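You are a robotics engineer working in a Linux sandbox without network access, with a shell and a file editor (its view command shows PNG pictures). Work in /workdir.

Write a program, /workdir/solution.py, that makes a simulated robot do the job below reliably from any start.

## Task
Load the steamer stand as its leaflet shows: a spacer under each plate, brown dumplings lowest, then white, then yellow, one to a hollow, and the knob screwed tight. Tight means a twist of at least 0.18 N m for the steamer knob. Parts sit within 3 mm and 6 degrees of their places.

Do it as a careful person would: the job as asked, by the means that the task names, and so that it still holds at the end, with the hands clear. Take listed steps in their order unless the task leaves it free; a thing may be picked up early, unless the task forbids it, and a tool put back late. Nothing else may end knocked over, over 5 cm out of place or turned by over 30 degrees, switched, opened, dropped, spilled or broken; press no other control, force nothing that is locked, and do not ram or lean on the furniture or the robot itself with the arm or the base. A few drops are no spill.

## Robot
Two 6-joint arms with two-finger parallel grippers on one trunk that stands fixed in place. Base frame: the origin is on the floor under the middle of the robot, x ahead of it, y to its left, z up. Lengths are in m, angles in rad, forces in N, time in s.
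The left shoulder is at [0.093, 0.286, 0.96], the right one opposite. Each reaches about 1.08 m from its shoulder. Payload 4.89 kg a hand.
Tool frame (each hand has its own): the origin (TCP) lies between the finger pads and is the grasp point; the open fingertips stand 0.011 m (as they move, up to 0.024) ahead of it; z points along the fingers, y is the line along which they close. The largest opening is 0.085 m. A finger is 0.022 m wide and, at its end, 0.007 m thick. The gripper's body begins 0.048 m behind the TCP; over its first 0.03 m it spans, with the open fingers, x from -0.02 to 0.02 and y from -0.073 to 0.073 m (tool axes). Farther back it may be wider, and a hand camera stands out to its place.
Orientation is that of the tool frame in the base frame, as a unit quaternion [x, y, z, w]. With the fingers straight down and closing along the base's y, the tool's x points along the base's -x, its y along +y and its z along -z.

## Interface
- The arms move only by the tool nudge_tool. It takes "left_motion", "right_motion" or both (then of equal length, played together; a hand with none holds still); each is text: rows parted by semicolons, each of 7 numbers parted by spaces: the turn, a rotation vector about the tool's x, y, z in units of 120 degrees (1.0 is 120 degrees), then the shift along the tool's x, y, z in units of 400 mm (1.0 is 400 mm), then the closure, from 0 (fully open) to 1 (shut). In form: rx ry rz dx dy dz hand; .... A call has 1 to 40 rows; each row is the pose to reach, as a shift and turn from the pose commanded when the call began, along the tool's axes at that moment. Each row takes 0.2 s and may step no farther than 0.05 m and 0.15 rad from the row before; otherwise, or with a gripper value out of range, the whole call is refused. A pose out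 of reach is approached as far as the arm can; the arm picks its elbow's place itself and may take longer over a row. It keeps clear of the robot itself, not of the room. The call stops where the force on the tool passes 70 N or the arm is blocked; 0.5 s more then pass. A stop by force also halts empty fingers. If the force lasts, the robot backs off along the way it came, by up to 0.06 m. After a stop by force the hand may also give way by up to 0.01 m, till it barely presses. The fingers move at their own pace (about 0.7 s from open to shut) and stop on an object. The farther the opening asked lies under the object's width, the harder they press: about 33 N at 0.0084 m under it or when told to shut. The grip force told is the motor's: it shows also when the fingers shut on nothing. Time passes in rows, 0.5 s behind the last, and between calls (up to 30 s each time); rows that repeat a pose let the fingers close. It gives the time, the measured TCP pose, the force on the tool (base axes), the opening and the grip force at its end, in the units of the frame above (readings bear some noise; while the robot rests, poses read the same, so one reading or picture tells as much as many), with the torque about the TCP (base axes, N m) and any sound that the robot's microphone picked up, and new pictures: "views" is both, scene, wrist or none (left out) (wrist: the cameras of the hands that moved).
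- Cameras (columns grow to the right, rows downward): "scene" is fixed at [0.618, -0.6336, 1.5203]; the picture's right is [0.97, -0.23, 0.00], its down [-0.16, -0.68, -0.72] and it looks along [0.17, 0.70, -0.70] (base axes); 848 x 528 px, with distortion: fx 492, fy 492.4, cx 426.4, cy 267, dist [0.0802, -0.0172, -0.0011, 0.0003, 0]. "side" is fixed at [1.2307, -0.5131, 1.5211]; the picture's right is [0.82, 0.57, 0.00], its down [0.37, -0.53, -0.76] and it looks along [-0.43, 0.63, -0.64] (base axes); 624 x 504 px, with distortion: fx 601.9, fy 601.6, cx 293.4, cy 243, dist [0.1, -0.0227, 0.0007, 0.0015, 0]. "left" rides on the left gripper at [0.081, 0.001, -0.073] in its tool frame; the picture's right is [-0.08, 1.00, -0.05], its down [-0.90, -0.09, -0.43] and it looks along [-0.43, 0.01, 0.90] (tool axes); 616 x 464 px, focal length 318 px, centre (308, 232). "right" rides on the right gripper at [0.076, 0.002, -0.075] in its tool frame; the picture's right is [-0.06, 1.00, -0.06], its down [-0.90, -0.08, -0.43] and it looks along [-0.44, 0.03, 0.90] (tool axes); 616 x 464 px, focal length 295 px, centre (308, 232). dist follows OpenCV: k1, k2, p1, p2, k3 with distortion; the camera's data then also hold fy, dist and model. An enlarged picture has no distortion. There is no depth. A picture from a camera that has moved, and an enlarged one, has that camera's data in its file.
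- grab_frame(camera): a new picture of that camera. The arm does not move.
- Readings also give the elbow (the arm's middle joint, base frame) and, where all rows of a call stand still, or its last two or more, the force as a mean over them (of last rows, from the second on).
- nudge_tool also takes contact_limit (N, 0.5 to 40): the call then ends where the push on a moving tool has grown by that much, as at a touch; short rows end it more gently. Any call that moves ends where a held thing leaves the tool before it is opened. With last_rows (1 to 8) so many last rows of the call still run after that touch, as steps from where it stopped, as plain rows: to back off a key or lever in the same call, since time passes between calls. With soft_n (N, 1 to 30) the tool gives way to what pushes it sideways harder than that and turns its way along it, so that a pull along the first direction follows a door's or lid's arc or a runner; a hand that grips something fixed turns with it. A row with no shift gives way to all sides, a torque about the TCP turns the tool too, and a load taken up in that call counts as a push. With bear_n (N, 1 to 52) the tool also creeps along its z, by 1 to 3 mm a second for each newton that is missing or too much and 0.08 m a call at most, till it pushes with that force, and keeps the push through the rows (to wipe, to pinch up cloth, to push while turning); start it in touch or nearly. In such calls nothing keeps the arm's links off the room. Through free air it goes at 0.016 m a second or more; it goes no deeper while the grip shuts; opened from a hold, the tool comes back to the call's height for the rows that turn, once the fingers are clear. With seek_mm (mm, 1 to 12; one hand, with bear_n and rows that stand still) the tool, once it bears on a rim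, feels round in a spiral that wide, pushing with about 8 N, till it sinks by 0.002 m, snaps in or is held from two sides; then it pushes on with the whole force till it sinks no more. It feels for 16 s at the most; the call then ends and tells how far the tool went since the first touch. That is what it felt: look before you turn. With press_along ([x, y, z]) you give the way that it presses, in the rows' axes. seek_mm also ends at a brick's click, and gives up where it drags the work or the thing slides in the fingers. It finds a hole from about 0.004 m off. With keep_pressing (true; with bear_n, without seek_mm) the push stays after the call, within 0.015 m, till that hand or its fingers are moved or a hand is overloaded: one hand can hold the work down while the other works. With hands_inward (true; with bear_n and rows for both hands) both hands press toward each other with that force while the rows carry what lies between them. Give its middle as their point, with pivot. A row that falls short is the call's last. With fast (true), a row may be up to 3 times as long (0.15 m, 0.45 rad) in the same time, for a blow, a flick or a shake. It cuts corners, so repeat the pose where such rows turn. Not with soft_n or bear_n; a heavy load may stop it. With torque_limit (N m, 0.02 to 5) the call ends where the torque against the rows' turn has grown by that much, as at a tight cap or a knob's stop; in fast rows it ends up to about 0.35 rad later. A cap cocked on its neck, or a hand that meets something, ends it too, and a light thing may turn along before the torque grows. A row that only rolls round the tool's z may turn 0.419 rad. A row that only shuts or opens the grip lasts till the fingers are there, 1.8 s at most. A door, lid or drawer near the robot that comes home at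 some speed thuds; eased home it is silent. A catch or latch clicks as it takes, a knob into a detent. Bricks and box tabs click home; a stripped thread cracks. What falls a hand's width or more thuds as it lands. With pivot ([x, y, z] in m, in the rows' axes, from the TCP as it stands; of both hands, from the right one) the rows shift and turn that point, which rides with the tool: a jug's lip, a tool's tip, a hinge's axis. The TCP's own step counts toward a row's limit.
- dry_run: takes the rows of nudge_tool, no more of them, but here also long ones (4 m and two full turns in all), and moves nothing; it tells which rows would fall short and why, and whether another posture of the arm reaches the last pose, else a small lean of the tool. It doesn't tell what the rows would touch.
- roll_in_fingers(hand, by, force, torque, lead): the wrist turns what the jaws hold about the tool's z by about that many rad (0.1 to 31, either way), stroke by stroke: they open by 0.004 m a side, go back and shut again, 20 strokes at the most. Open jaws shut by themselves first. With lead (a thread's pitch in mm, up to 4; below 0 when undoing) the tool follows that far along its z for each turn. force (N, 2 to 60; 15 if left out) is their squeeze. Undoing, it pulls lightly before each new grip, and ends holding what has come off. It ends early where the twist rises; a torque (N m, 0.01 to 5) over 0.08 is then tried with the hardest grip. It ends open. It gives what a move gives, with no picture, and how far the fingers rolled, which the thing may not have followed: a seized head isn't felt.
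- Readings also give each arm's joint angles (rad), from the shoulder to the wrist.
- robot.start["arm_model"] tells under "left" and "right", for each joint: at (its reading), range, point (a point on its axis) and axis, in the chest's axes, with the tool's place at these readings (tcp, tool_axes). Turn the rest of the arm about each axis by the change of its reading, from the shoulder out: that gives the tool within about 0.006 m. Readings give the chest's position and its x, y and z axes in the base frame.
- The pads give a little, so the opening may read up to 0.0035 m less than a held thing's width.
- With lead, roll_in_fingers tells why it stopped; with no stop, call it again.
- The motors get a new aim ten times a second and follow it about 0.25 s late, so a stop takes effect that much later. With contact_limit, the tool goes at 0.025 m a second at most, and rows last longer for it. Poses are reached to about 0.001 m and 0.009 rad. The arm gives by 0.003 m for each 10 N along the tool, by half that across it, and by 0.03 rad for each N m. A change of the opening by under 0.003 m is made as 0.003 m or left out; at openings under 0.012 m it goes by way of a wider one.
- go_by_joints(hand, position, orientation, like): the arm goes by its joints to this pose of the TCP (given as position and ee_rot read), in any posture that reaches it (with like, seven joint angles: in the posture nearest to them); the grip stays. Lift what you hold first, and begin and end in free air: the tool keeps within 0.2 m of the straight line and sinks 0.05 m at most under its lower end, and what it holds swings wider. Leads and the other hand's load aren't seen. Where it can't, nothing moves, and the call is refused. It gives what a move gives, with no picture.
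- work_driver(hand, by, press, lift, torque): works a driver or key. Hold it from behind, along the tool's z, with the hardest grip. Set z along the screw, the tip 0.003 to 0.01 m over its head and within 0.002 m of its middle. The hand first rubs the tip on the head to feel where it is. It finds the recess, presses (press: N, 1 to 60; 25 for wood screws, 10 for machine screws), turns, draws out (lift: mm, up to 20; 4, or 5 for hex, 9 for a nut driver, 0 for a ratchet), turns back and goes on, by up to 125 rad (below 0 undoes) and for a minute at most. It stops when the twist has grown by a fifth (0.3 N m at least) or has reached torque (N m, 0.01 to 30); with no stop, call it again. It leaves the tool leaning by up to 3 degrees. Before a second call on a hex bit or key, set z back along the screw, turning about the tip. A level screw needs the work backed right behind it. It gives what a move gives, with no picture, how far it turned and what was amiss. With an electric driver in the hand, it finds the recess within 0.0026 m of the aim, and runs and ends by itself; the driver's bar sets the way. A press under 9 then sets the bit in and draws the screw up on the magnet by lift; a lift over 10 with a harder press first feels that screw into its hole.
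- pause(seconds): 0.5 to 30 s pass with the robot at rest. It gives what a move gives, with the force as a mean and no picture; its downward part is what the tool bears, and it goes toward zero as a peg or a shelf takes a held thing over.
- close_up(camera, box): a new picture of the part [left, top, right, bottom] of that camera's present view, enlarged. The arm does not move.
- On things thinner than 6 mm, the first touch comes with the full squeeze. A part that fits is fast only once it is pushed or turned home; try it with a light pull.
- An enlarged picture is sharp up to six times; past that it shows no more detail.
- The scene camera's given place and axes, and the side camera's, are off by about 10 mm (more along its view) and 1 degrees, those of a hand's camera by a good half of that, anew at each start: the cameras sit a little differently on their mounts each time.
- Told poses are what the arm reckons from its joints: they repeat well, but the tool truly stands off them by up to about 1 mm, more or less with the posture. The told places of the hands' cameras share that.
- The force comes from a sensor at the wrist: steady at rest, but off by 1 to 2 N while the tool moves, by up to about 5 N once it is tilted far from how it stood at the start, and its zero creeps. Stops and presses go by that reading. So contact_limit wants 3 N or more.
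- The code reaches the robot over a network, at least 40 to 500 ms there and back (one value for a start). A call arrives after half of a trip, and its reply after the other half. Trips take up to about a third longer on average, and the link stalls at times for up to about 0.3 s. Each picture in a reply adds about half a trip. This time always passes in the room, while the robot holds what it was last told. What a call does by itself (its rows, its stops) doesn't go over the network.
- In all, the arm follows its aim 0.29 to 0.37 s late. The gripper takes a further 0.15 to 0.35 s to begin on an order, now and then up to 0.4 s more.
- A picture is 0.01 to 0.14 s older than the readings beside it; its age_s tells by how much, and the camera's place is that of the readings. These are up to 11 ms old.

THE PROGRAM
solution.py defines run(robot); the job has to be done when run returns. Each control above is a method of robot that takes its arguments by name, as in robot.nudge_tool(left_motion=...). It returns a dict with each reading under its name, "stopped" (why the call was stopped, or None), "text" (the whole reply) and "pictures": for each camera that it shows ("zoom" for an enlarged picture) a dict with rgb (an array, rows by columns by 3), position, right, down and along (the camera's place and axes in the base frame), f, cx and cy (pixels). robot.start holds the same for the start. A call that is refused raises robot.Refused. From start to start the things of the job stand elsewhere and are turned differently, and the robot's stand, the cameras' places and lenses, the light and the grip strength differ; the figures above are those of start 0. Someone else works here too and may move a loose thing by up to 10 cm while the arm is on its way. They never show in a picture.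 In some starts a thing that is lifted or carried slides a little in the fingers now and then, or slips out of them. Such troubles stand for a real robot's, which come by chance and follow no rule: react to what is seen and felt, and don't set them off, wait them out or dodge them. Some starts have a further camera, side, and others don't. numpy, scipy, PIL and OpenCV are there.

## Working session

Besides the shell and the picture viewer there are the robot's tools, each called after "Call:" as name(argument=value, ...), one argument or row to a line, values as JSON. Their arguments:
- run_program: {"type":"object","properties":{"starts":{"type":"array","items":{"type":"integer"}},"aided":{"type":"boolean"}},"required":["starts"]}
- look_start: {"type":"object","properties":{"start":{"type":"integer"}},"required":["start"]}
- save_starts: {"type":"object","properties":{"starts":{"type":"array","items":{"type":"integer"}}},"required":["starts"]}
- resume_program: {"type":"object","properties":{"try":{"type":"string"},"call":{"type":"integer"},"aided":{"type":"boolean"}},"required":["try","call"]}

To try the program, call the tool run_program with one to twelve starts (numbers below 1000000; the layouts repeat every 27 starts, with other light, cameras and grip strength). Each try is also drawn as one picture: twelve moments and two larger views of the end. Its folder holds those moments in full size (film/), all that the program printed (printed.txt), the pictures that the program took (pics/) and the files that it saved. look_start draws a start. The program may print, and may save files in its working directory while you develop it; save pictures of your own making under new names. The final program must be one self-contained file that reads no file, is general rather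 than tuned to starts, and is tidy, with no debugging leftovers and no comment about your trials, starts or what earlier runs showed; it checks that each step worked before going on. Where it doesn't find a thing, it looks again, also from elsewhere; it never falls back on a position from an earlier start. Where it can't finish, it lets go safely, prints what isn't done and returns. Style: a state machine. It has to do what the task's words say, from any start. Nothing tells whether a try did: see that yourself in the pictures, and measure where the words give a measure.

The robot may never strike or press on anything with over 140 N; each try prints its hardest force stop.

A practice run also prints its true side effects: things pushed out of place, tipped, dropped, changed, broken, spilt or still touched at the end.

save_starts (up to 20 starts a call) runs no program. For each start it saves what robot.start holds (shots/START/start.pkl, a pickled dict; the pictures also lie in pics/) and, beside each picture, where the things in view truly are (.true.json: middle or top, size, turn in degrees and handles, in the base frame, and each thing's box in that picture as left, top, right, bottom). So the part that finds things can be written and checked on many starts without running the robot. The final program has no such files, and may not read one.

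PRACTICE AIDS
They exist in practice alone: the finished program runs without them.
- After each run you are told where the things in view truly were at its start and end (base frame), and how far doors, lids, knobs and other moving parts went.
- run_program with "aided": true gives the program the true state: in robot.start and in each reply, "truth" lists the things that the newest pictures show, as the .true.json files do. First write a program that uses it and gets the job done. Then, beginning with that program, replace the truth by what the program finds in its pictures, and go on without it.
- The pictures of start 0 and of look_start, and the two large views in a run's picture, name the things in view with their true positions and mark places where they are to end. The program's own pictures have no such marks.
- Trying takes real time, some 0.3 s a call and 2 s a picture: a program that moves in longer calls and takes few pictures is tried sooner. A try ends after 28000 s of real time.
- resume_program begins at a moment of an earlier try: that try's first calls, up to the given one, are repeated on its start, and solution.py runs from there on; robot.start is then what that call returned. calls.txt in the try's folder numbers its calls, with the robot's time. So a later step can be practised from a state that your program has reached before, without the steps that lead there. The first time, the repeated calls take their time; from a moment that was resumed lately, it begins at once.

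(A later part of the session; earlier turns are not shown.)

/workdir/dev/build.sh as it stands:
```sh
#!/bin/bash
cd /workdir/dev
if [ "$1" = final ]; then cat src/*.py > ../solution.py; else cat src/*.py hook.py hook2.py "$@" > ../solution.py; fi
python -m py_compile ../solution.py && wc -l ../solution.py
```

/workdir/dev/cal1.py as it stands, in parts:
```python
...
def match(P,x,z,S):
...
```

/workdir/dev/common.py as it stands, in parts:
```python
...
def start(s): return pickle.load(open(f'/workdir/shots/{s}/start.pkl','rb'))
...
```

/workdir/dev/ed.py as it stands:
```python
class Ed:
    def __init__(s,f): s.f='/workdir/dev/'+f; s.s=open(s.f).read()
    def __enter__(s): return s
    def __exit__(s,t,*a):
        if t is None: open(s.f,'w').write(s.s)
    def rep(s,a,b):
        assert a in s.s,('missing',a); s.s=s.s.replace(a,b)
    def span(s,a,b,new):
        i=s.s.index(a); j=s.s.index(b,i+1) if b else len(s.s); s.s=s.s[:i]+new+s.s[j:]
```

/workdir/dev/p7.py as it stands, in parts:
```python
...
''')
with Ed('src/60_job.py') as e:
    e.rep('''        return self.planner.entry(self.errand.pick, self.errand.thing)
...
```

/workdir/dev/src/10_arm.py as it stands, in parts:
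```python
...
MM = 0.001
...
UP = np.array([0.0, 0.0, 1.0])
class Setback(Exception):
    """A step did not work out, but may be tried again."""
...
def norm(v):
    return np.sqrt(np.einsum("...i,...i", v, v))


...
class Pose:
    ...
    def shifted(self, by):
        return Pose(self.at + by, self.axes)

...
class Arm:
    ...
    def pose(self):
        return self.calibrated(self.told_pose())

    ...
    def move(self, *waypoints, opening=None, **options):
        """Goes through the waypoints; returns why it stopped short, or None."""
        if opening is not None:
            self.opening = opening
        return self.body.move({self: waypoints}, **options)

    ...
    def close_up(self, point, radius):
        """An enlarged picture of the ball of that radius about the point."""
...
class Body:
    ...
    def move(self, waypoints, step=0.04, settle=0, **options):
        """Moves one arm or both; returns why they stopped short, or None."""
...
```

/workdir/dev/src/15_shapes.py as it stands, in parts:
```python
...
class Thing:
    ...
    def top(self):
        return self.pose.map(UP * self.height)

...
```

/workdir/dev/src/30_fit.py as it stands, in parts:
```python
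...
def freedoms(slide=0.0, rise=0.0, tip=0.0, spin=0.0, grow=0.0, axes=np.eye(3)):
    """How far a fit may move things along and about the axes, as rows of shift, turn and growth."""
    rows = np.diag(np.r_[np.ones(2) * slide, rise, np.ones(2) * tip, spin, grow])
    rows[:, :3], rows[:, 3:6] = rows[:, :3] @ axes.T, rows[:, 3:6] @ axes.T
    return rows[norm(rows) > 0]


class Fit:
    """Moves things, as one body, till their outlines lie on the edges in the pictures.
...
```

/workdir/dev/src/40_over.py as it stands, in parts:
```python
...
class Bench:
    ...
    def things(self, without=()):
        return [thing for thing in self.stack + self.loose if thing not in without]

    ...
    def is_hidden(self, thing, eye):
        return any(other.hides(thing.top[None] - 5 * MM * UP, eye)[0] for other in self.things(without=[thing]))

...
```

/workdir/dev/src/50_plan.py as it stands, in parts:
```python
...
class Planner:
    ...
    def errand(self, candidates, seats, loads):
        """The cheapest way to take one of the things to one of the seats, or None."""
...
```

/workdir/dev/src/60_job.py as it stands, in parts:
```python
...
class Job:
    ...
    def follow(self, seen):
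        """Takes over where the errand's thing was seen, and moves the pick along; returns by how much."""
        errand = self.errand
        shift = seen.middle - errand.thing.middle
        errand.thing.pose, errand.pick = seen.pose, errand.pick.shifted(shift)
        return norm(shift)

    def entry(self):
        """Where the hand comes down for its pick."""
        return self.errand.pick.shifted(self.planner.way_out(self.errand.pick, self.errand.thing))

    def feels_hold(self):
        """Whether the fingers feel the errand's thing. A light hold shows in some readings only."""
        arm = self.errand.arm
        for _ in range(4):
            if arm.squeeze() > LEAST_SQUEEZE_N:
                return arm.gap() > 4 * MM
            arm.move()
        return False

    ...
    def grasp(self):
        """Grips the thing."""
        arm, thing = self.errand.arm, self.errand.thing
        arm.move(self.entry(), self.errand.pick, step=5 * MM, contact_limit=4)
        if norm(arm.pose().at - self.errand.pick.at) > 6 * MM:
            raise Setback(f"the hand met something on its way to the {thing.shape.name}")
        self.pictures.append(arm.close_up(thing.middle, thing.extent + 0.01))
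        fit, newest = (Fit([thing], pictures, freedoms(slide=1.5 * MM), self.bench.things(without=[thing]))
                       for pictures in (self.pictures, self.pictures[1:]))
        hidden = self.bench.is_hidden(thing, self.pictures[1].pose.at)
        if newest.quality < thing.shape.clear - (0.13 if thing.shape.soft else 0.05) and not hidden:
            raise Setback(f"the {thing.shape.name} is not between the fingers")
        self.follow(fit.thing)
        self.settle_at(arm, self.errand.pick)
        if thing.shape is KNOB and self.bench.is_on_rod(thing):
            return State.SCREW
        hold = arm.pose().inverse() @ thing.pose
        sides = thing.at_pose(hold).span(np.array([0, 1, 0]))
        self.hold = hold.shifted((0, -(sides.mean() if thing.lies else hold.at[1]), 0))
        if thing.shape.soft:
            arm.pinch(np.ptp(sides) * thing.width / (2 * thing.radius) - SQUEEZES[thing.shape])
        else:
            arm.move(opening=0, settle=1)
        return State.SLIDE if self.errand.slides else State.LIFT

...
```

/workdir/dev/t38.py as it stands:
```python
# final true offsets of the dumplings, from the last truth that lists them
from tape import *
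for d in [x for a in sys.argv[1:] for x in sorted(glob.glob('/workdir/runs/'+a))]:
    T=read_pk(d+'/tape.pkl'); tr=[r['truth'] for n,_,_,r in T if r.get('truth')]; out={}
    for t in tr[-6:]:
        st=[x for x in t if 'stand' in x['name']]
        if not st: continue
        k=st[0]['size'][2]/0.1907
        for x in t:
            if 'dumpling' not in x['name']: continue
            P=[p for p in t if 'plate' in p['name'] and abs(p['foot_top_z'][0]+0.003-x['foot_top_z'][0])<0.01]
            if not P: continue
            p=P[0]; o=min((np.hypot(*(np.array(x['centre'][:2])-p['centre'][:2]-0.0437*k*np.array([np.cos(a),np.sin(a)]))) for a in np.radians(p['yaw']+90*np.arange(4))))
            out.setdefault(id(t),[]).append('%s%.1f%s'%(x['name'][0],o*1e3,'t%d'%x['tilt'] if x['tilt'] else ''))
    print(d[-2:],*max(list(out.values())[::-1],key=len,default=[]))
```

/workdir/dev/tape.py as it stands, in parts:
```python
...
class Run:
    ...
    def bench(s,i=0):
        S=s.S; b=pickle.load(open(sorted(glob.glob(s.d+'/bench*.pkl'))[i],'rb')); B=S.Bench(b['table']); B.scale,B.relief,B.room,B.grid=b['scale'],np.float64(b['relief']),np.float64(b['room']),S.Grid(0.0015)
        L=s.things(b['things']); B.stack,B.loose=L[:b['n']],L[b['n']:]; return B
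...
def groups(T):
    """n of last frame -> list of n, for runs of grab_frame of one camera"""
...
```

```bash
cd /workdir/dev; cat > t65.py <<'E'
import sys,re,glob,pickle,numpy as np
from t64h import tape
np.set_printoptions(precision=3,suppress=True)
for d in sorted(sum((glob.glob('/workdir/runs/'+p) for p in sys.argv[1:]),[])):
    try: L=open(d+'/log.txt').read().split('\n'); T=tape(d)
    except Exception: continue
    st=[(i,m[1],int(m[2])) for i,l in enumerate(L) if (m:=re.match(r'([A-Z_]+)  #(\d+)',l))]
    for j,(i,s,n) in enumerate(st):
        if s=='PLAN':
            m=re.match(r'   (left|right) (\w+)',L[i+1])
            if m: h,what=m.groups()
        if s=='LIFT':
            e=next((k for k in range(j,len(st)) if st[k][1] in('RELEASE','RECOVER','SCREW')),None)
            if e is None or not any('not in the fingers' in x for x in L[i:st[e][0]]): continue
            k=next((k for k in range(n+1,st[e][2]) if T[k][2].get('stopped')),n+1)
            p0,p1=(np.array(T[x][2][h+'_position']) for x in (n,k))
            nxt=next((x for x in L[st[e][0]:] if re.match(r'   (left|right) '+what,x)),'')
            print(d[-11:],what,'pick',p0[:2],'stop at',p1[:2],'rise %.0f run %.0f'%((p1-p0)[2]*1e3,np.linalg.norm((p1-p0)[:2])*1e3),'next:',re.sub(' +',' ',nxt.split('att')[0])[-24:])
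E
cat > t64h.py <<'E'
import pickle
def tape(d):
    T={};f=open(d+'/tape.pkl','rb')
    while True:
        try: n,name,kw,r=pickle.load(f); T[n]=(name,kw,r)
        except Exception: return T
E
python t65.py '022_start1' '028*' '03[6789]*' '04[0147]*'; cat x4.py | cut -c1-220; sed -n 46,70p hook2.py | cut -c1-220
```

```text
040_start55 brown pick [ 0.739 -0.287] stop at [ 0.74  -0.287] rise 169 run 2 next: g [ 0.716 -0.349 0.759] 
040_start55 spacer pick [0.626 0.017] stop at [0.651 0.011] rise 228 run 26 next: r [ 0.615 -0.001 0.752] 
040_start55 plate pick [1.007 0.293] stop at [1.008 0.293] rise 155 run 1 next: ate [1.015 0.296 0.759] 
040_start57 yellow pick [ 0.859 -0.417] stop at [ 0.86  -0.417] rise 25 run 1 next: g [ 0.864 -0.418 0.76 ] 
040_start57 yellow pick [ 0.873 -0.481] stop at [ 0.873 -0.478] rise 188 run 2 next: g [ 0.741 -0.295 0.76 ] 
041_start62 plate pick [0.688 0.345] stop at [0.687 0.345] rise 179 run 1 next: late [0.693 0.35 0.765] 
044_start75 brown pick [ 0.736 -0.302] stop at [ 0.785 -0.132] rise 174 run 177 next: g [ 0.802 -0.307 0.75 ] 
044_start75 brown pick [ 0.784 -0.19 ] stop at [ 0.815 -0.157] rise 195 run 44 next: ng [ 0.805 -0.19 0.747] 
044_start75 brown pick [ 0.805 -0.193] stop at [ 0.79 -0.25] rise 29 run 60 next: g [ 0.802 -0.202 0.747] 
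044_start75 spacer pick [ 1.003 -0.208] stop at [ 1.003 -0.208] rise 203 run 1 next: 
047_start57 brown pick [ 0.752 -0.372] stop at [ 0.717 -0.121] rise 210 run 253 next: ng [ 0.892 -0.28 0.753] 
047_start68 plate pick [1.013 0.173] stop at [1.013 0.172] rise 25 run 0 next: ate [1.019 0.164 0.748] 

_run0=run
def run(robot):
    k=int(robot.start['left_position'][0]*1e4)%3
    _DROPS.update([{1:0.06,3:0.06,5:-0.03,9:0.06,15:0.05},{7:-0.06,10:-0.03,16:-0.02,19:0.06},{2:0.08,11:0.1,13:0.1,17:0.1,19:0.04}][k]); log('drops',_DROPS); _run0(robot)
_DROPS={}
def _carry(self,f=Job.carry):
    e=self.errand; k=(e.thing.shape.name[0],len(self.bench.stack))
    if e.loads and k[1] in _DROPS:
        h=_DROPS.pop(k[1]); arm=e.arm; log('  INJECTED DROP',k,h)
        if h<0: self.travel(arm,arm.aim().at_height(self.bench.crown.top[2]-h+0.03).shifted(level(self.bench.stand.middle-e.thing.middle)+(0.02,-0.045,0)))
        else: arm.move(arm.aim().shifted(UP*(h-0.025)))
        arm.move(arm.aim().turned(turn(arm.aim().axes[:,1]*-0.5),arm.aim().at))
        arm.move(arm.aim().shifted((-0.01,0.01,0.01)),opening=e.thing.width+0.006,step=0.005); self.measure_hold()
    return f(self)
Job.carry=_carry
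_OFFS={}
def _lower(self,f=Job.lower):
    if self.errand.loads and len(self.bench.stack) in _OFFS:
        self.target=self.target.shifted(_OFFS.pop(len(self.bench.stack))); log('  INJECTED OFFSET')
    return f(self)
Job.lower=_lower
def _scr(self,guess,pictures,f=Bench.scrutinise):
    q,t=f(self,guess,pictures); log('  scrutinised',t.shape.name,'q%.2f'%q,len(pictures),'pics tilt %.0f'%(t.pose.tilt/DEG),_vs_truth(t)); return q,t
Bench.scrutinise=_scr
def run(robot):
    _G['tap']=Tap(robot); _G['fits']=open('fits.pkl','wb')
    try: Job(_G['tap']).run()
    except Exception as e: log(_tb.format_exc()); print('CRASH',repr(e))
```

```bash
cd /workdir/dev; cat fin.py | cut -c1-200; python fin.py '048_start10[23467]'; cd ../runs/048_start102; awk '{k=substr($4,1,1); if(k==p){n++}else{if(p)printf "%s:%s%d ", s, p, n; p=k;n=1;s=$1}}' calls.txt | cut -c180-900; ls pics | grep png | sed 's/.png//g' | sed -n 40,110p | tr '\n' ' '
```

```text
import cv2,glob,sys,numpy as np,os,json
ims=[]
for d in sorted(sum((glob.glob('/workdir/runs/'+a) for a in sys.argv[1:]),[])):
    z=sorted(glob.glob(d+'/pics/*_zoom.png'),key=lambda x:int(os.path.basename(x).split('_')[0]))[-4:]
    for f in z[:2]:
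        im=cv2.resize(cv2.imread(f),(308,232),interpolation=cv2.INTER_AREA); cv2.putText(im,d.split('start')[-1],(4,18),0,0.6,(0,255,255),2); ims.append(im)
ims+=[ims[0]*0]*(-len(ims)%6)
cv2.imwrite('/workdir/pics/a.png',np.vstack([np.hstack(ims[i:i+6]) for i in range(0,len(ims),6)]))
n2 62:c2 64:n1 65:c2 67:n4 71:c2 73:n2 75:c1 76:n1 77:c1 78:n2 80:c2 82:n1 83:c2 85:n5 90:c1 91:n1 92:c1 93:n2 95:c2 97:n1 98:c3 101:g2 103:n5 108:c1 109:g2 111:c2 113:n3 116:c1 117:n1 118:c1 119:n2 121:c2 123:n1 124:c4 128:n5 133:g1 134:c3 137:n3 140:c1 141:n1 142:c1 143:n10 153:c2 155:n1 156:c3 159:g2 161:n5 166:c2 168:n2 170:c1 171:n4 175:g3 178:n1 179:g3 182:n1 183:g3 186:n1 187:g3 190:n1 191:g3 194:n1 195:g3 198:n1 199:g3 202:n1 203:g3 206:n1 207:g3 210:n1 211:g3 214:n2 216:c2 218:n1 219:c1 220:n1 221:c1 222:n1 223:c1 224:n1 225:c1 226:n1 227:c1 228:n2 230:c1 231:n1 232:c1 233:n8 241:c2 243:n1 244:c3 247:g2 249:n5 254:c2 256:n2 258:c1 259:n1 260:c1 261:n11 272:c2 274:n1 275:c3 278:g2 280:n6 286:c2 288:n2 29
052_right 053_right 054_left 056_zoom 057_right 058_right 059_zoom 065_zoom 067_zoom 071_zoom 072_zoom 074_zoom 075_zoom 082_zoom 083_zoom 087_zoom 089_zoom 093_zoom 094_zoom 097_zoom 098_zoom 106_zoom 108_zoom 112_zoom 113_zoom 116_zoom 117_zoom 118_zoom 119_right 120_right 127_zoom 128_right 129_right 130_zoom 131_zoom 136_zoom 139_zoom 142_zoom 143_zoom 146_zoom 147_zoom 148_zoom 149_zoom 156_left 157_zoom 158_zoom 159_zoom 164_zoom 166_zoom 178_zoom 179_zoom 182_zoom 183_zoom 184_zoom 185_right 186_right 192_zoom 193_zoom 197_zoom 203_left 204_right 205_right 207_left 208_right 209_right 211_left 212_right 213_right 215_left 216_right 217_right 
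```

View /workdir/pics/a.png

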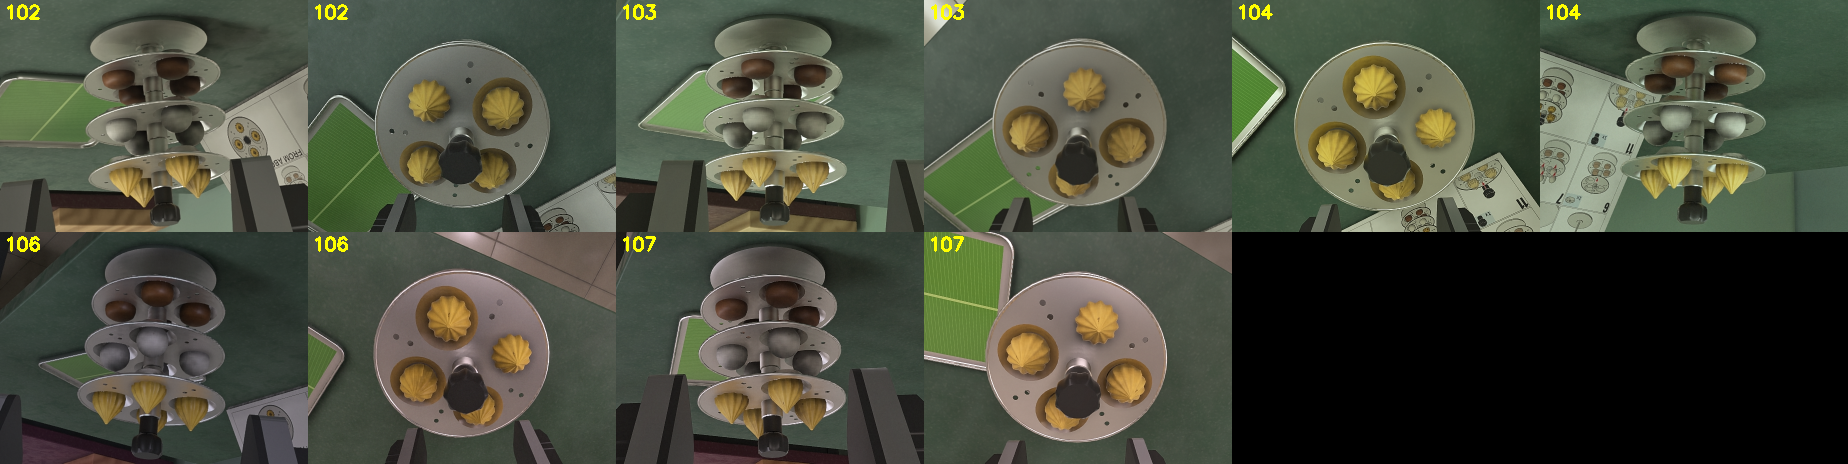

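```bash
cd /workdir/runs/048_start102/pics; ls | grep zoom.png | sed 's/_zoom.png//' | awk '$1>190 && $1<280' | tr '\n' ' '; python - <<'E'
import cv2,numpy as np,glob
z=[int(f[:3]) for f in sorted(glob.glob('*_zoom.png'))]
ids=[197]+[i for i in z if i>247][:8][-3:]
ims=[]
for i in ids:
    a=cv2.resize(cv2.imread('%03d_zoom.png'%i),(384,290)); cv2.putText(a,str(i),(4,16),0,0.6,(0,255,255),2); ims.append(a)
cv2.imwrite('/workdir/pics/a.png',np.hstack(ims))
E
sed -n 168,175p ../calls.txt
```

```text
192 193 197 246 247 250 252 254 256 258 262 264 273 274 277 278 279 168 239.4 s nudge_tool
169 240.3 s nudge_tool
170 240.4 s close_up
171 243.4 s nudge_tool
172 244.4 s nudge_tool
173 249.9 s nudge_tool
174 253.2 s nudge_tool
175 253.3 s grab_frame
```

View /workdir/pics/a.png

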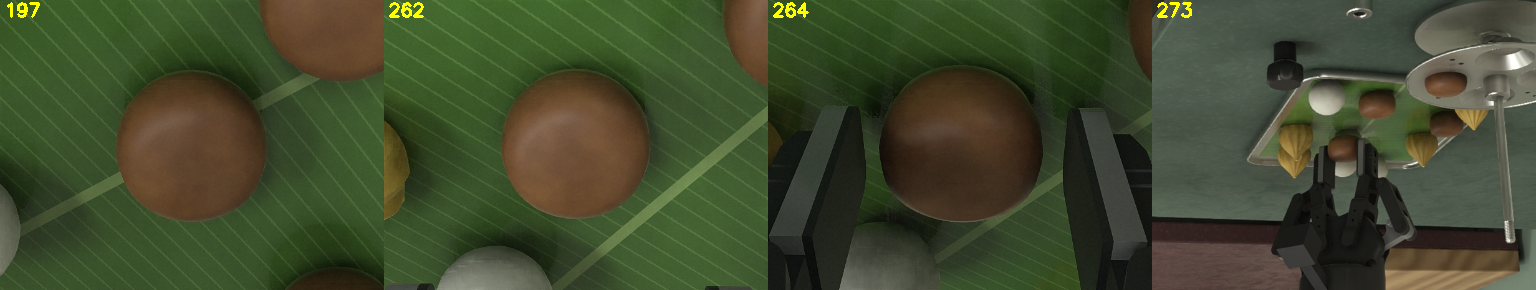

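```bash
cd /workdir; cat > solution.py <<'E'
def run(robot):
    h = min(("left", "right"), key=lambda h: robot.start[h + "_position"][2])
    for c in (1, 0.45):
        r = robot.nudge_tool(**{h + "_motion": f"0 0 0 0 0 0 {c}; 0 0 0 0 0 0 {c}"})
        print(h, r[h + "_finger_gap"], r[h + "_finger_force"])
    robot.nudge_tool(**{h + "_motion": "0 0 0 0 0 -0.06 0.45; 0 0 0 0 0 -0.12 0.45; 0 0 0 0 0 -0.2 0.45"})
E
```

```text
(no output)
```

Call:
resume_program(
  try="048_start102",
  call=142,
  aided=true,
)

```text
start 102: the program ran to its end; ended at 213 s after 3 calls; force stops 0; side effects: ds jaggery0 broken; ds knob went on too early; picture: runs/049_start102/film.png
truly, at the start (base frame, m): steamer stand middle [0.858, -0.108, 0.826], turned -7.0 degrees; spacer tube middle [1.009, -0.201, 0.747], turned -137.0 degrees; steamer plate middle [0.737, 0.075, 0.75], turned -50.0 degrees; jaggery dumpling middle [0.738, -0.301, 0.751], turned -13.0 degrees; jaggery dumpling middle [0.787, -0.263, 0.751], turned -160.0 degrees; jaggery dumpling middle [0.802, -0.307, 0.751], turned 68.0 degrees; jaggery dumpling middle [0.872, -0.303, 0.751], turned -86.0 degrees; spacer tube middle [0.703, -0.063, 0.747], turned -3.0 degrees; steamer plate middle [0.775, 0.334, 0.75], turned -48.0 degrees; rice dumpling middle [0.734, -0.244, 0.755], turned 19.0 degrees; rice dumpling middle [0.847, -0.448, 0.755], turned -111.0 degrees; rice dumpling middle [0.792, -0.368, 0.755], turned 167.0 degrees; rice dumpling middle [0.806, -0.425, 0.755], turned -23.0 degrees; spacer tube middle [0.742, -0.525, 0.747], turned 79.0 degrees; steamer plate middle [0.918, 0.089, 0.75], turned -39.0 degrees; saffron dumpling middle [0.876, -0.25, 0.757], turned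 130.0 degrees
truly, at the end (base frame, m): steamer stand middle [0.831, -0.105, 0.826], turned -4.0 degrees; spacer tube middle [1.009, -0.201, 0.747], turned -137.0 degrees; steamer plate middle [0.737, 0.075, 0.75], turned -50.0 degrees; jaggery dumpling middle [0.738, -0.301, 0.751], turned -13.0 degrees; jaggery dumpling middle [0.787, -0.263, 0.751], turned -160.0 degrees; jaggery dumpling middle [0.802, -0.307, 0.751], turned 68.0 degrees; jaggery dumpling middle [0.872, -0.303, 0.751], turned -86.0 degrees; spacer tube middle [0.703, -0.063, 0.747], turned -3.0 degrees; steamer plate middle [0.831, -0.105, 0.784], turned -75.0 degrees; rice dumpling middle [0.734, -0.244, 0.755], turned 19.0 degrees; rice dumpling middle [0.847, -0.448, 0.755], turned -111.0 degrees; rice dumpling middle [0.792, -0.368, 0.755], turned 167.0 degrees; rice dumpling middle [0.806, -0.425, 0.755], turned -23.0 degrees; spacer tube middle [0.831, -0.105, 0.759], turned 113.0 degrees; steamer plate middle [0.918, 0.089, 0.75], turned -39.0 degrees; saffron dumpling middle [0.876, -0.25, 0.757], turned 130.0 degrees
right 0.0186 23.8
right 0.0467 0.0
```

```bash
cd /workdir/dev; python - <<'E'
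from ed import *
if 'def check_below' not in open('src/60_job.py').read():
  with Ed('src/60_job.py') as e:
    e.rep('''        """Grips the thing."""
        arm, thing = self.errand.arm, self.errand.thing
        arm.move(self.entry(), self.errand.pick, step=5 * MM, contact_limit=4)
        if norm(arm.pose().at - self.errand.pick.at) > 6 * MM:
            raise Setback(f"the hand met something on its way to the {thing.shape.name}")
        self.pictures.append(arm.close_up(thing.middle, thing.extent + 0.01))
        fit, newest = (Fit([thing], pictures, freedoms(slide=1.5 * MM), self.bench.things(without=[thing]))
                       for pictures in (self.pictures, self.pictures[1:]))
        hidden = self.bench.is_hidden(thing, self.pictures[1].pose.at)
        if newest.quality < thing.shape.clear - (0.13 if thing.shape.soft else 0.05) and not hidden:
            raise Setback(f"the {thing.shape.name} is not between the fingers")
        self.follow(fit.thing)
''','''        """Grips the thing. The hand looks once more before its fingertips pass the thing's top."""
        arm, thing = self.errand.arm, self.errand.thing
        self.close_in(self.entry().shifted(min(thing.height, 0.03) * UP))
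        self.pictures.append(self.close_in(self.entry(), self.errand.pick))
        self.follow(Fit([thing], self.pictures, freedoms(slide=1.5 * MM), self.bench.things(without=[thing])).thing)
''')
    e.rep('''    def feels_hold(self):
''','''    def close_in(self, *waypoints):
        """Feels its way toward the errand's thing, and sees that it is still there; returns that picture."""
        arm, thing = self.errand.arm, self.errand.thing
        arm.move(*waypoints, step=5 * MM, contact_limit=4)
        if norm(arm.pose().at - waypoints[-1].at) > 6 * MM:
            raise Setback(f"the hand met something on its way to the {thing.shape.name}")
        picture = arm.close_up(thing.middle, thing.extent + 0.01)
        fit = Fit([thing], [picture], freedoms(slide=1.5 * MM), self.bench.things(without=[thing]))
        hidden = self.bench.is_hidden(thing, picture.pose.at)
        if fit.quality < thing.shape.clear - (0.13 if thing.shape.soft else 0.05) and not hidden:
            raise Setback(f"the {thing.shape.name} is no longer before the hand")
        return picture

    def feels_hold(self):
''')
E
grep -c "def close_in" src/60_job.py; ./build.sh; awk 'length>120' src/*.py; cd ../runs; grep -B6 -A3 "not between" 047_start57/log.txt | cut -c1-170
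```

```text
1
2277 ../solution.py
   right white dumpling [ 0.808 -0.418  0.758] att [-15.  -0.   0.] load cpu 1.0
APPROACH  #401 t=550.3
  fit174 white  q=0.97 at [ 0.8072 -0.4186  0.7576] moved [-0.3 -0.1  0. ] tilt 0.0 truth: d=[ 0.2  0.4 -0.4] tilt=0
GRASP  #404 t=556.5
  fit175 white  q=0.66 at [ 0.8072 -0.4186  0.7576] moved [-0. -0.  0.] tilt 0.0 
  fit176 white  q=0.23 at [ 0.8083 -0.4198  0.7576] moved [ 1.1 -1.2  0. ] tilt 0.0 
  !! Setback('the white dumpling is not between the fingers')
RECOVER  #406 t=559.9
SURVEY  #408 t=566.5
  fit177 stand+10 q=0.68 at [ 0.7146 -0.1193  0.8328] moved [-0.4  0.3  0. ] tilt 0.0 truth: d=[ 0.6  0.7 -0.2] tilt=0
```

Call:
run_program(
  starts=[81,82,83,84],
  aided=true,
)

```text
start 81: the program ran to its end; ended at 1062 s after 779 calls; force stops 0; side effects: none; picture: runs/050_start81/film.png
truly, at the start (base frame, m): steamer stand middle [0.913, 0.291, 0.836], turned 92.0 degrees; spacer tube middle [0.64, 0.195, 0.749], turned 140.0 degrees; steamer plate middle [0.69, 0.337, 0.752], turned -26.0 degrees; jaggery dumpling middle [0.86, -0.003, 0.752], turned -68.0 degrees; jaggery dumpling middle [0.9, -0.117, 0.752], turned -178.0 degrees; jaggery dumpling middle [0.731, -0.027, 0.752], turned 135.0 degrees; jaggery dumpling middle [0.78, 0.032, 0.752], turned -32.0 degrees; spacer tube middle [0.717, 0.14, 0.749], turned 36.0 degrees; steamer plate middle [0.713, 0.535, 0.752], turned -51.0 degrees; rice dumpling middle [0.842, -0.165, 0.757], turned -95.0 degrees; rice dumpling middle [0.787, -0.105, 0.757], turned -91.0 degrees; rice dumpling middle [0.848, -0.079, 0.757], turned 147.0 degrees; rice dumpling middle [0.752, -0.073, 0.757], turned 80.0 degrees; spacer tube middle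 [0.792, 0.133, 0.749], turned 79.0 degrees; steamer plate middle [0.94, 0.531, 0.752], turned 143.0 degrees; saffron dumpling middle [0.828, 0.064, 0.759], turned -11.0 degrees
truly, at the end (base frame, m): steamer stand middle [0.845, 0.239, 0.836], turned 32.0 degrees; steamer plate middle [0.845, 0.239, 0.79], turned -91.0 degrees; jaggery dumpling middle [0.847, 0.284, 0.789], turned -100.0 degrees; jaggery dumpling middle [0.845, 0.192, 0.789], turned 165.0 degrees; jaggery dumpling middle [0.892, 0.237, 0.789], turned 120.0 degrees; jaggery dumpling middle [0.8, 0.24, 0.789], turned -32.0 degrees; spacer tube middle [0.845, 0.239, 0.818], turned -25.0 degrees; steamer plate middle [0.845, 0.239, 0.847], turned -91.0 degrees; rice dumpling middle [0.8, 0.238, 0.851], turned -125.0 degrees; rice dumpling middle [0.844, 0.193, 0.851], turned -122.0 degrees; rice dumpling middle [0.846, 0.285, 0.851], turned 101.0 degrees; rice dumpling middle [0.891, 0.239, 0.851], turned 65.0 degrees; spacer tube middle [0.845, 0.239, 0.875], turned -2.0 degrees; steamer plate middle [0.845, 0.239, 0.904], turned 89.0 degrees; saffron dumpling middle [0.844, 0.193, 0.91], turned -56.0 degrees; saffron dumpling middle [0.847, 0.284, 0.91], turned -18.0 degrees
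Done: the stand is loaded and the knob is tight.

start 82: the program ran to its end; ended at 1439 s after 741 calls; force stops 0; side effects: none; picture: runs/050_start82/film.png
truly, at the start (base frame, m): steamer stand middle [0.964, 0.037, 0.844], turned -7.0 degrees; spacer tube middle [0.595, -0.229, 0.755], turned 95.0 degrees; steamer plate middle [0.743, 0.146, 0.758], turned -50.0 degrees; jaggery dumpling middle [0.742, -0.163, 0.758], turned -100.0 degrees; jaggery dumpling middle [0.855, -0.25, 0.758], turned 99.0 degrees; jaggery dumpling middle [0.739, -0.288, 0.758], turned 77.0 degrees; jaggery dumpling middle [0.716, -0.349, 0.758], turned -77.0 degrees; spacer tube middle [0.618, -0.061, 0.755], turned 126.0 degrees; steamer plate middle [0.759, 0.33, 0.758], turned -50.0 degrees; rice dumpling middle [0.811, -0.186, 0.763], turned -98.0 degrees; rice dumpling middle [0.862, -0.197, 0.763], turned -76.0 degrees; rice dumpling middle [0.842, -0.309, 0.763], turned 158.0 degrees; rice dumpling middle [0.785, -0.38, 0.763], turned -127.0 degrees; spacer tube middle [0.704, -0.027, 0.755], turned -171.0 degrees; steamer plate middle [1.015, 0.297, 0.758], turned 61.0 degrees; saffron dumpling middle [0.8, -0.254, 0.765], turned -109.0 degrees
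truly, at the end (base frame, m): steamer stand middle [0.8, -0.03, 0.844], turned -9.0 degrees; spacer tube middle [0.801, -0.03, 0.768], turned 108.0 degrees; steamer plate middle [0.8, -0.03, 0.855], turned -76.0 degrees; jaggery dumpling middle [0.812, -0.076, 0.796], turned -56.0 degrees; jaggery dumpling middle [0.845, -0.019, 0.796], turned 114.0 degrees; jaggery dumpling middle [0.756, -0.041, 0.796], turned -180.0 degrees; jaggery dumpling middle [0.789, 0.015, 0.796], turned -20.0 degrees; spacer tube middle [0.801, -0.03, 0.826], turned 132.0 degrees; steamer plate middle [0.8, -0.03, 0.797], turned -76.0 degrees; rice dumpling middle [0.79, 0.015, 0.859], turned 172.0 degrees; rice dumpling middle [0.812, -0.075, 0.859], turned -106.0 degrees; rice dumpling middle [0.757, -0.041, 0.859], turned 171.0 degrees; rice dumpling middle [0.846, -0.019, 0.859], turned -112.0 degrees; spacer tube middle [0.801, -0.03, 0.884], turned 180.0 degrees; steamer plate middle [0.8, -0.03, 0.913], turned 14.0 degrees; saffron dumpling middle [0.789, 0.014, 0.919], turned -50.0 degrees
Done: the stand is loaded and the knob is tight.

start 83: the program ran to its end; ended at 1110 s after 739 calls; force stops 0; side effects: none; picture: runs/050_start83/film.png
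truly, at the start (base frame, m): steamer stand middle [0.848, 0.023, 0.828], turned 90.0 degrees; spacer tube middle [0.913, -0.115, 0.745], turned -155.0 degrees; steamer plate middle [0.681, 0.131, 0.748], turned 175.0 degrees; jaggery dumpling middle [0.765, -0.185, 0.748], turned 115.0 degrees; jaggery dumpling middle [0.879, -0.187, 0.748], turned -33.0 degrees; jaggery dumpling middle [0.751, -0.378, 0.748], turned 113.0 degrees; jaggery dumpling middle [0.823, -0.213, 0.748], turned 80.0 degrees; spacer tube middle [0.66, -0.389, 0.745], turned -146.0 degrees; steamer plate middle [0.719, 0.38, 0.748], turned -69.0 degrees; rice dumpling middle [0.763, -0.326, 0.753], turned 14.0 degrees; rice dumpling middle [0.821, -0.265, 0.753], turned 158.0 degrees; rice dumpling middle [0.828, -0.311, 0.753], turned -8.0 degrees; rice dumpling middle [0.817, -0.387, 0.753], turned -128.0 degrees; spacer tube middle [0.958, -0.304, 0.745], turned 123.0 degrees; steamer plate middle [0.879, 0.269, 0.748], turned -51.0 degrees; saffron dumpling middle [0.778, -0.244, 0.755], turned 175.0 degrees
truly, at the end (base frame, m): steamer stand middle [0.666, -0.045, 0.828], turned 88.0 degrees; spacer tube middle [0.665, -0.045, 0.811], turned -171.0 degrees; steamer plate middle [0.666, -0.045, 0.838], turned 165.0 degrees; jaggery dumpling middle [0.654, -0.087, 0.783], turned 130.0 degrees; jaggery dumpling middle [0.707, -0.056, 0.783], turned 41.0 degrees; jaggery dumpling middle [0.678, -0.003, 0.783], turned 22.0 degrees; jaggery dumpling middle [0.624, -0.034, 0.783], turned 64.0 degrees; spacer tube middle [0.666, -0.045, 0.757], turned -117.0 degrees; steamer plate middle [0.665, -0.045, 0.784], turned -105.0 degrees; rice dumpling middle [0.709, -0.057, 0.841], turned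 29.0 degrees; rice dumpling middle [0.676, -0.003, 0.841], turned -172.0 degrees; rice dumpling middle [0.624, -0.034, 0.841], turned 67.0 degrees; rice dumpling middle [0.655, -0.087, 0.841], turned -84.0 degrees; spacer tube middle [0.665, -0.045, 0.865], turned 129.0 degrees; steamer plate middle [0.665, -0.045, 0.892], turned -105.0 degrees; saffron dumpling middle [0.707, -0.056, 0.898], turned -171.0 degrees
Done: the stand is loaded and the knob is tight.

start 84: the program ran to its end; ended at 1194 s after 721 calls; force stops 0; side effects: none; picture: runs/050_start84/film.png
truly, at the start (base frame, m): steamer stand middle [0.713, -0.121, 0.833], turned 115.0 degrees; spacer tube middle [0.79, -0.582, 0.75], turned 111.0 degrees; steamer plate middle [0.764, 0.118, 0.753], turned -71.0 degrees; jaggery dumpling middle [0.892, -0.28, 0.753], turned -139.0 degrees; jaggery dumpling middle [0.75, -0.371, 0.753], turned 133.0 degrees; jaggery dumpling middle [0.898, -0.337, 0.753], turned 113.0 degrees; jaggery dumpling middle [0.827, -0.291, 0.753], turned -97.0 degrees; spacer tube middle [0.982, -0.331, 0.75], turned 151.0 degrees; steamer plate middle [0.89, 0.358, 0.753], turned 41.0 degrees; rice dumpling middle [0.741, -0.485, 0.758], turned 126.0 degrees; rice dumpling middle [0.828, -0.364, 0.758], turned -22.0 degrees; rice dumpling middle [0.807, -0.419, 0.758], turned -148.0 degrees; rice dumpling middle [0.798, -0.466, 0.758], turned -87.0 degrees; spacer tube middle [0.897, -0.142, 0.75], turned -152.0 degrees; steamer plate middle [1.004, 0.172, 0.753], turned 160.0 degrees; saffron dumpling middle [0.741, -0.295, 0.76], turned 12.0 degrees
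truly, at the end (base frame, m): steamer stand middle [0.712, -0.121, 0.833], turned 99.0 degrees; spacer tube middle [0.712, -0.122, 0.762], turned 124.0 degrees; steamer plate middle [0.712, -0.122, 0.789], turned -107.0 degrees; jaggery dumpling middle [0.753, -0.133, 0.788], turned -66.0 degrees; jaggery dumpling middle [0.725, -0.08, 0.788], turned -79.0 degrees; jaggery dumpling middle [0.7, -0.163, 0.788], turned 143.0 degrees; jaggery dumpling middle [0.67, -0.109, 0.788], turned -24.0 degrees; spacer tube middle [0.712, -0.122, 0.87], turned 157.0 degrees; steamer plate middle [0.712, -0.122, 0.843], turned -17.0 degrees; rice dumpling middle [0.725, -0.08, 0.847], turned 169.0 degrees; rice dumpling middle [0.671, -0.11, 0.847], turned -10.0 degrees; rice dumpling middle [0.754, -0.134, 0.847], turned -135.0 degrees; rice dumpling middle [0.7, -0.163, 0.847], turned 1.0 degrees; spacer tube middle [0.712, -0.122, 0.816], turned 177.0 degrees; steamer plate middle [0.712, -0.121, 0.897], turned 163.0 degrees; saffron dumpling middle [0.7, -0.163, 0.903], turned 40.0 degrees
Done: the stand is loaded and the knob is tight.
```

```bash
cd /workdir/dev; cat > t66.py <<'E'
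import sys,re,glob,numpy as np
Q={}
for d in sorted(sum((glob.glob('/workdir/runs/'+p) for p in sys.argv[1:]),[])):
    L=open(d+'/log.txt').read().split('\n')
    for i,l in enumerate(L):
        if l.startswith('GRASP'):
            f=[m for x in L[i+1:i+6] if (m:=re.match(r'  fit\d+ (\w+) +q=([\d.]+)',x))][:2]
            if len(f)==2: Q.setdefault(f[0][1],[]).append([float(m[2]) for m in f])
            else: print(d[-11:],l,[m[0] for m in f])
for k,v in Q.items(): v=np.array(v); print(k,len(v),'first',np.sort(v[:,0])[:4],'last',np.sort(v[:,1])[:4])
E
python t66.py '050*'; python t38.py '050*' 2>&1 | tail -8 | cut -c1-200; cat x6.py | cut -c1-220
```

```text
stand 3 first [0.72 0.75 0.76] last [0.72 0.75 0.75]
spacer 13 first [0.79 0.81 0.83 0.83] last [0.   0.66 0.72 0.73]
plate 12 first [0.57 0.59 0.6  0.61] last [0.5  0.51 0.51 0.51]
brown 17 first [0.86 0.86 0.87 0.87] last [0.83 0.86 0.87 0.87]
white 16 first [0.89 0.92 0.92 0.93] last [0.85 0.86 0.89 0.89]
yellow 19 first [0.66 0.69 0.7  0.71] last [0.8  0.82 0.82 0.83]
knob 7 first [0.7  0.7  0.72 0.74] last [0.76 0.77 0.78 0.78]
81 j1.5 j1.4 j1.7 j0.8 r2.0 r0.3 r0.3 r0.8 s0.3
82 j1.1 j0.3 j1.2 j0.3 r1.3 r0.8 r2.2 r0.9 s1.2
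83 j0.3 j0.3 j1.8 j0.9 r1.4 r1.2 r0.3 r0.3 s0.3
84 j1.7 j0.7 j0.8 j0.7 r0.7 r0.8 r0.9 r0.8 s0.9
# puts a dumpling under the plates, as if it had rolled there
_TUCK={}
def _plan(self,f=Job.plan):
    r=f(self); e=self.errand; b=self.bench; n=len(b.stack)
    if r is State.APPROACH and e.loads and n in _TUCK and e.thing.shape.soft and not e.slides:
        rad,ang,tilt=_TUCK[n]; best=None; others=b.things([e.thing])
        for arm in self.body.arms:
            for th in [t for t in b.loose if t.shape is e.thing.shape]:
                for c,p,k in self.planner.picks(arm,th,np.array([-58+tilt])*DEG,b.things([th])):
                    if arm is e.arm and self.planner.strain(arm,p@Pose((-0.0037,0,-0.006)),th,b.things([th]))<np.inf and (not best or c<best[0]): best=c,p,th
        if best: e.pick,e.thing=best[1:]; e.tuck=_TUCK[n]; e.pick=e.pick@Pose((-0.0037,0,-0.006))
        else: log('  no tuck pick'); _TUCK[n+1]=_TUCK.pop(n)
    return r
Job.plan=_plan
def _carry2(self,f=Job.carry):
    e=self.errand; b=self.bench; arm=e.arm
    if not hasattr(e,'tuck'): return f(self)
    rad,ang,tilt=_TUCK.pop(len(b.stack)); things=b.things([e.thing])
    for a in (ang+np.arange(0,360,10))*DEG:
        ax=attitude(a,-58*DEG); th=e.thing.at_pose(Pose(np.zeros(3),ax)@self.hold)
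        z=b.table+0.0015+(rad<0.079)*b.scale*(0.0055+max(0.0675-rad+0.012,0)*0.133)
        p=Pose(level(b.stand.middle+rad*b.scale*heading(a)-th.middle)+UP*(z-th.lowest),ax); en=p.shifted(0.06*heading(a))
        free=min(t.distance(e.thing.at_pose(p@self.hold).hull()).min() for t in things)>0
        between=abs(wrap(a-bearing(b.stack[2].pose.axes[:,0])-45*DEG,90*DEG))<(20 if rad<0.079 and e.thing.shape is not BROWN else 50)*DEG
        if free and between and self.planner.strain(arm,p,e.thing,things,from_above=False)+self.planner.strain(arm,en,e.thing,things)<np.inf: break
    else: raise Setback('no tuck place')
    log('  INJECTED TUCK',rad,a/DEG,tilt); self.travel(arm,en.shifted(0.05*UP)); arm.move(en,p,step=0.005,contact_limit=4)
    arm.set_opening(e.thing.width+0.008); self.hold=None; arm.move(en,en.shifted(0.06*UP),step=0.007)
    raise Setback('tucked')
Job.carry=_carry2
_run0=run
def run(robot):
    _TUCK.update({4:(0.06,100,0),10:(0.066,170,0),15:(0.064,60,80),17:(0.062,-130,0)}); _run0(robot)
def _ad(self,L,f=Bench.add_doubtful): f(self,[x for x in L if _G['state']!='survey' or not self.is_sheltered(x[1])])
Bench.add_doubtful=_ad
```

```bash
cd /workdir/runs; grep -B5 -A5 "spacer q=0.00" 050*/log.txt | grep -B5 -A5 GRASP | cut -c1-180 | head -24; cd ../dev; ./build.sh x6.py; grep -l "INJECTED TUCK" ../runs/*/log.txt
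```

```text
050_start83/log.txt-   right spacer [ 0.958 -0.304  0.745] att [-0. 38.  0.] load cpu 0.1
050_start83/log.txt-APPROACH  #490 t=626.6
050_start83/log.txt-  fit188 spacer q=0.90 at [ 0.9579 -0.3038  0.7451] moved [ 0.1 -0.   0. ] tilt 0.0 truth: d=[-0.1  0.2  0.1] tilt=0
050_start83/log.txt-GRASP  #493 t=633.2
050_start83/log.txt-  fit189 spacer q=0.79 at [ 0.9582 -0.3037  0.7451] moved [0.3 0.1 0. ] tilt 0.0 truth: d=[0.2 0.3 0.1] tilt=0
050_start83/log.txt:  fit190 spacer q=0.00 at [ 0.9579 -0.3038  0.7451] moved [0. 0. 0.] tilt 0.0 truth: d=[-0.1  0.2  0.1] tilt=0
050_start83/log.txt-  fit191 spacer q=0.90 at [ 0.9579 -0.3038  0.7451] moved [-0. -0.  0.] tilt 0.0 truth: d=[-0.1  0.2  0.1] tilt=0
050_start83/log.txt-   gap 19.5 squeeze 43.4 force [0.8, 1.0, 1.3] att [ 0.3 37.9 -0.1]
050_start83/log.txt-LIFT  #498 t=640.4
2312 ../solution.py
../runs/039_start49/log.txt
../runs/040_start55/log.txt
../runs/040_start56/log.txt
../runs/040_start57/log.txt
../runs/040_start58/log.txt
../runs/041_start59/log.txt
../runs/041_start60/log.txt
../runs/041_start61/log.txt
../runs/041_start62/log.txt
```

Call:
run_program(
  starts=[60,61],
  aided=true,
)

```text
start 60: the program ran to its end; ended at 2190 s after 1378 calls; force stops 0; side effects: none; picture: runs/051_start60/film.png
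truly, at the start (base frame, m): steamer stand middle [0.812, 0.061, 0.837], turned -8.0 degrees; spacer tube middle [0.641, -0.221, 0.751], turned -73.0 degrees; steamer plate middle [0.712, 0.226, 0.754], turned -47.0 degrees; jaggery dumpling middle [0.805, -0.142, 0.754], turned -172.0 degrees; jaggery dumpling middle [0.8, -0.198, 0.754], turned 21.0 degrees; jaggery dumpling middle [0.851, -0.241, 0.754], turned -11.0 degrees; jaggery dumpling middle [0.86, -0.136, 0.754], turned -59.0 degrees; spacer tube middle [0.619, -0.119, 0.751], turned -133.0 degrees; steamer plate middle [0.663, 0.421, 0.754], turned -50.0 degrees; rice dumpling middle [0.801, -0.248, 0.759], turned 155.0 degrees; rice dumpling middle [0.927, -0.191, 0.759], turned -49.0 degrees; rice dumpling middle [0.879, -0.185, 0.759], turned 15.0 degrees; rice dumpling middle [0.874, -0.317, 0.759], turned 153.0 degrees; spacer tube middle [0.682, -0.03, 0.751], turned 44.0 degrees; steamer plate middle [0.871, 0.32, 0.754], turned -45.0 degrees; saffron dumpling middle [0.929, -0.133, 0.761], turned -75.0 degrees
truly, at the end (base frame, m): steamer stand middle [0.755, 0.046, 0.837], turned -9.0 degrees; spacer tube middle [0.755, 0.046, 0.764], turned -72.0 degrees; steamer plate middle [0.755, 0.046, 0.848], turned -82.0 degrees; jaggery dumpling middle [0.75, 0.091, 0.791], turned 132.0 degrees; jaggery dumpling middle [0.8, 0.052, 0.791], turned 14.0 degrees; jaggery dumpling middle [0.71, 0.04, 0.791], turned 45.0 degrees; jaggery dumpling middle [0.763, 0.0, 0.791], turned -80.0 degrees; spacer tube middle [0.755, 0.045, 0.82], turned -129.0 degrees; steamer plate middle [0.756, 0.046, 0.792], turned -82.0 degrees; rice dumpling middle [0.8, 0.052, 0.851], turned -151.0 degrees; rice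 dumpling middle [0.712, 0.041, 0.851], turned -25.0 degrees; rice dumpling middle [0.748, 0.091, 0.851], turned 68.0 degrees; rice dumpling middle [0.762, 0.0, 0.851], turned 4.0 degrees; spacer tube middle [0.755, 0.046, 0.876], turned 38.0 degrees; steamer plate middle [0.756, 0.045, 0.904], turned -82.0 degrees; saffron dumpling middle [0.8, 0.051, 0.91], turned -177.0 degrees
carry: tucked
carry: tucked
lift: the yellow dumpling is not in the fingers
carry: no tuck place
carry: tucked
Done: the stand is loaded and the knob is tight.

start 61: the program ran to its end; ended at 1866 s after 1155 calls; force stops 0; side effects: none; picture: runs/051_start61/film.png
truly, at the start (base frame, m): steamer stand middle [0.961, 0.091, 0.831], turned -47.0 degrees; spacer tube middle [0.611, -0.089, 0.751], turned 47.0 degrees; steamer plate middle [0.744, 0.241, 0.754], turned -40.0 degrees; jaggery dumpling middle [0.878, -0.236, 0.754], turned -32.0 degrees; jaggery dumpling middle [0.754, -0.144, 0.754], turned 70.0 degrees; jaggery dumpling middle [0.832, -0.199, 0.754], turned -62.0 degrees; jaggery dumpling middle [0.741, -0.255, 0.754], turned -141.0 degrees; spacer tube middle [0.829, 0.073, 0.751], turned 173.0 degrees; steamer plate middle [0.723, 0.454, 0.754], turned -59.0 degrees; rice dumpling middle [0.877, -0.104, 0.758], turned 63.0 degrees; rice dumpling middle [0.808, -0.146, 0.758], turned -125.0 degrees; rice dumpling middle [0.832, -0.076, 0.758], turned 24.0 degrees; rice dumpling middle [0.87, -0.293, 0.758], turned -9.0 degrees; spacer tube middle [0.626, -0.186, 0.751], turned 95.0 degrees; steamer plate middle [0.915, 0.365, 0.754], turned -65.0 degrees; saffron dumpling middle [0.773, -0.07, 0.761], turned 37.0 degrees
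truly, at the end (base frame, m): steamer stand middle [0.725, 0.045, 0.831], turned -59.0 degrees; spacer tube middle [0.598, -0.109, 0.748], turned -39.0 degrees; steamer plate middle [0.725, 0.046, 0.841], turned -90.0 degrees; jaggery dumpling middle [0.725, 0.087, 0.787], turned 15.0 degrees; jaggery dumpling middle [0.683, 0.046, 0.787], turned 73.0 degrees; jaggery dumpling middle [0.724, 0.003, 0.787], turned 0.0 degrees; jaggery dumpling middle [0.767, 0.045, 0.787], turned -81.0 degrees; spacer tube middle [0.725, 0.046, 0.815], turned -82.0 degrees; steamer plate middle [0.725, 0.046, 0.788], turned -90.0 degrees; rice dumpling middle [0.767, 0.047, 0.844], turned 153.0 degrees; rice dumpling middle [0.684, 0.045, 0.844], turned -109.0 degrees; rice dumpling middle [0.726, 0.004, 0.844], turned 54.0 degrees; rice dumpling middle [0.725, 0.087, 0.844], turned 37.0 degrees; steamer plate middle [0.915, 0.365, 0.754], turned -65.0 degrees; saffron dumpling middle [0.773, -0.07, 0.761], turned 37.0 degrees; saffron dumpling middle [0.874, -0.165, 0.761], turned 1.0 degrees
approach: the spacer is not where it was
carry: tucked
lift: the spacer is not in the fingers
plan: no loose spacer is seen
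plan: no loose spacer is seen
plan: no loose spacer is seen
plan: no loose spacer is seen
plan: no loose spacer is seen
plan: no loose spacer is seen
Not done: the knob is not tight; still to load: spacer, plate, yellow dumpling, yellow dumpling, yellow dumpling, yellow dumpling, knob.
```

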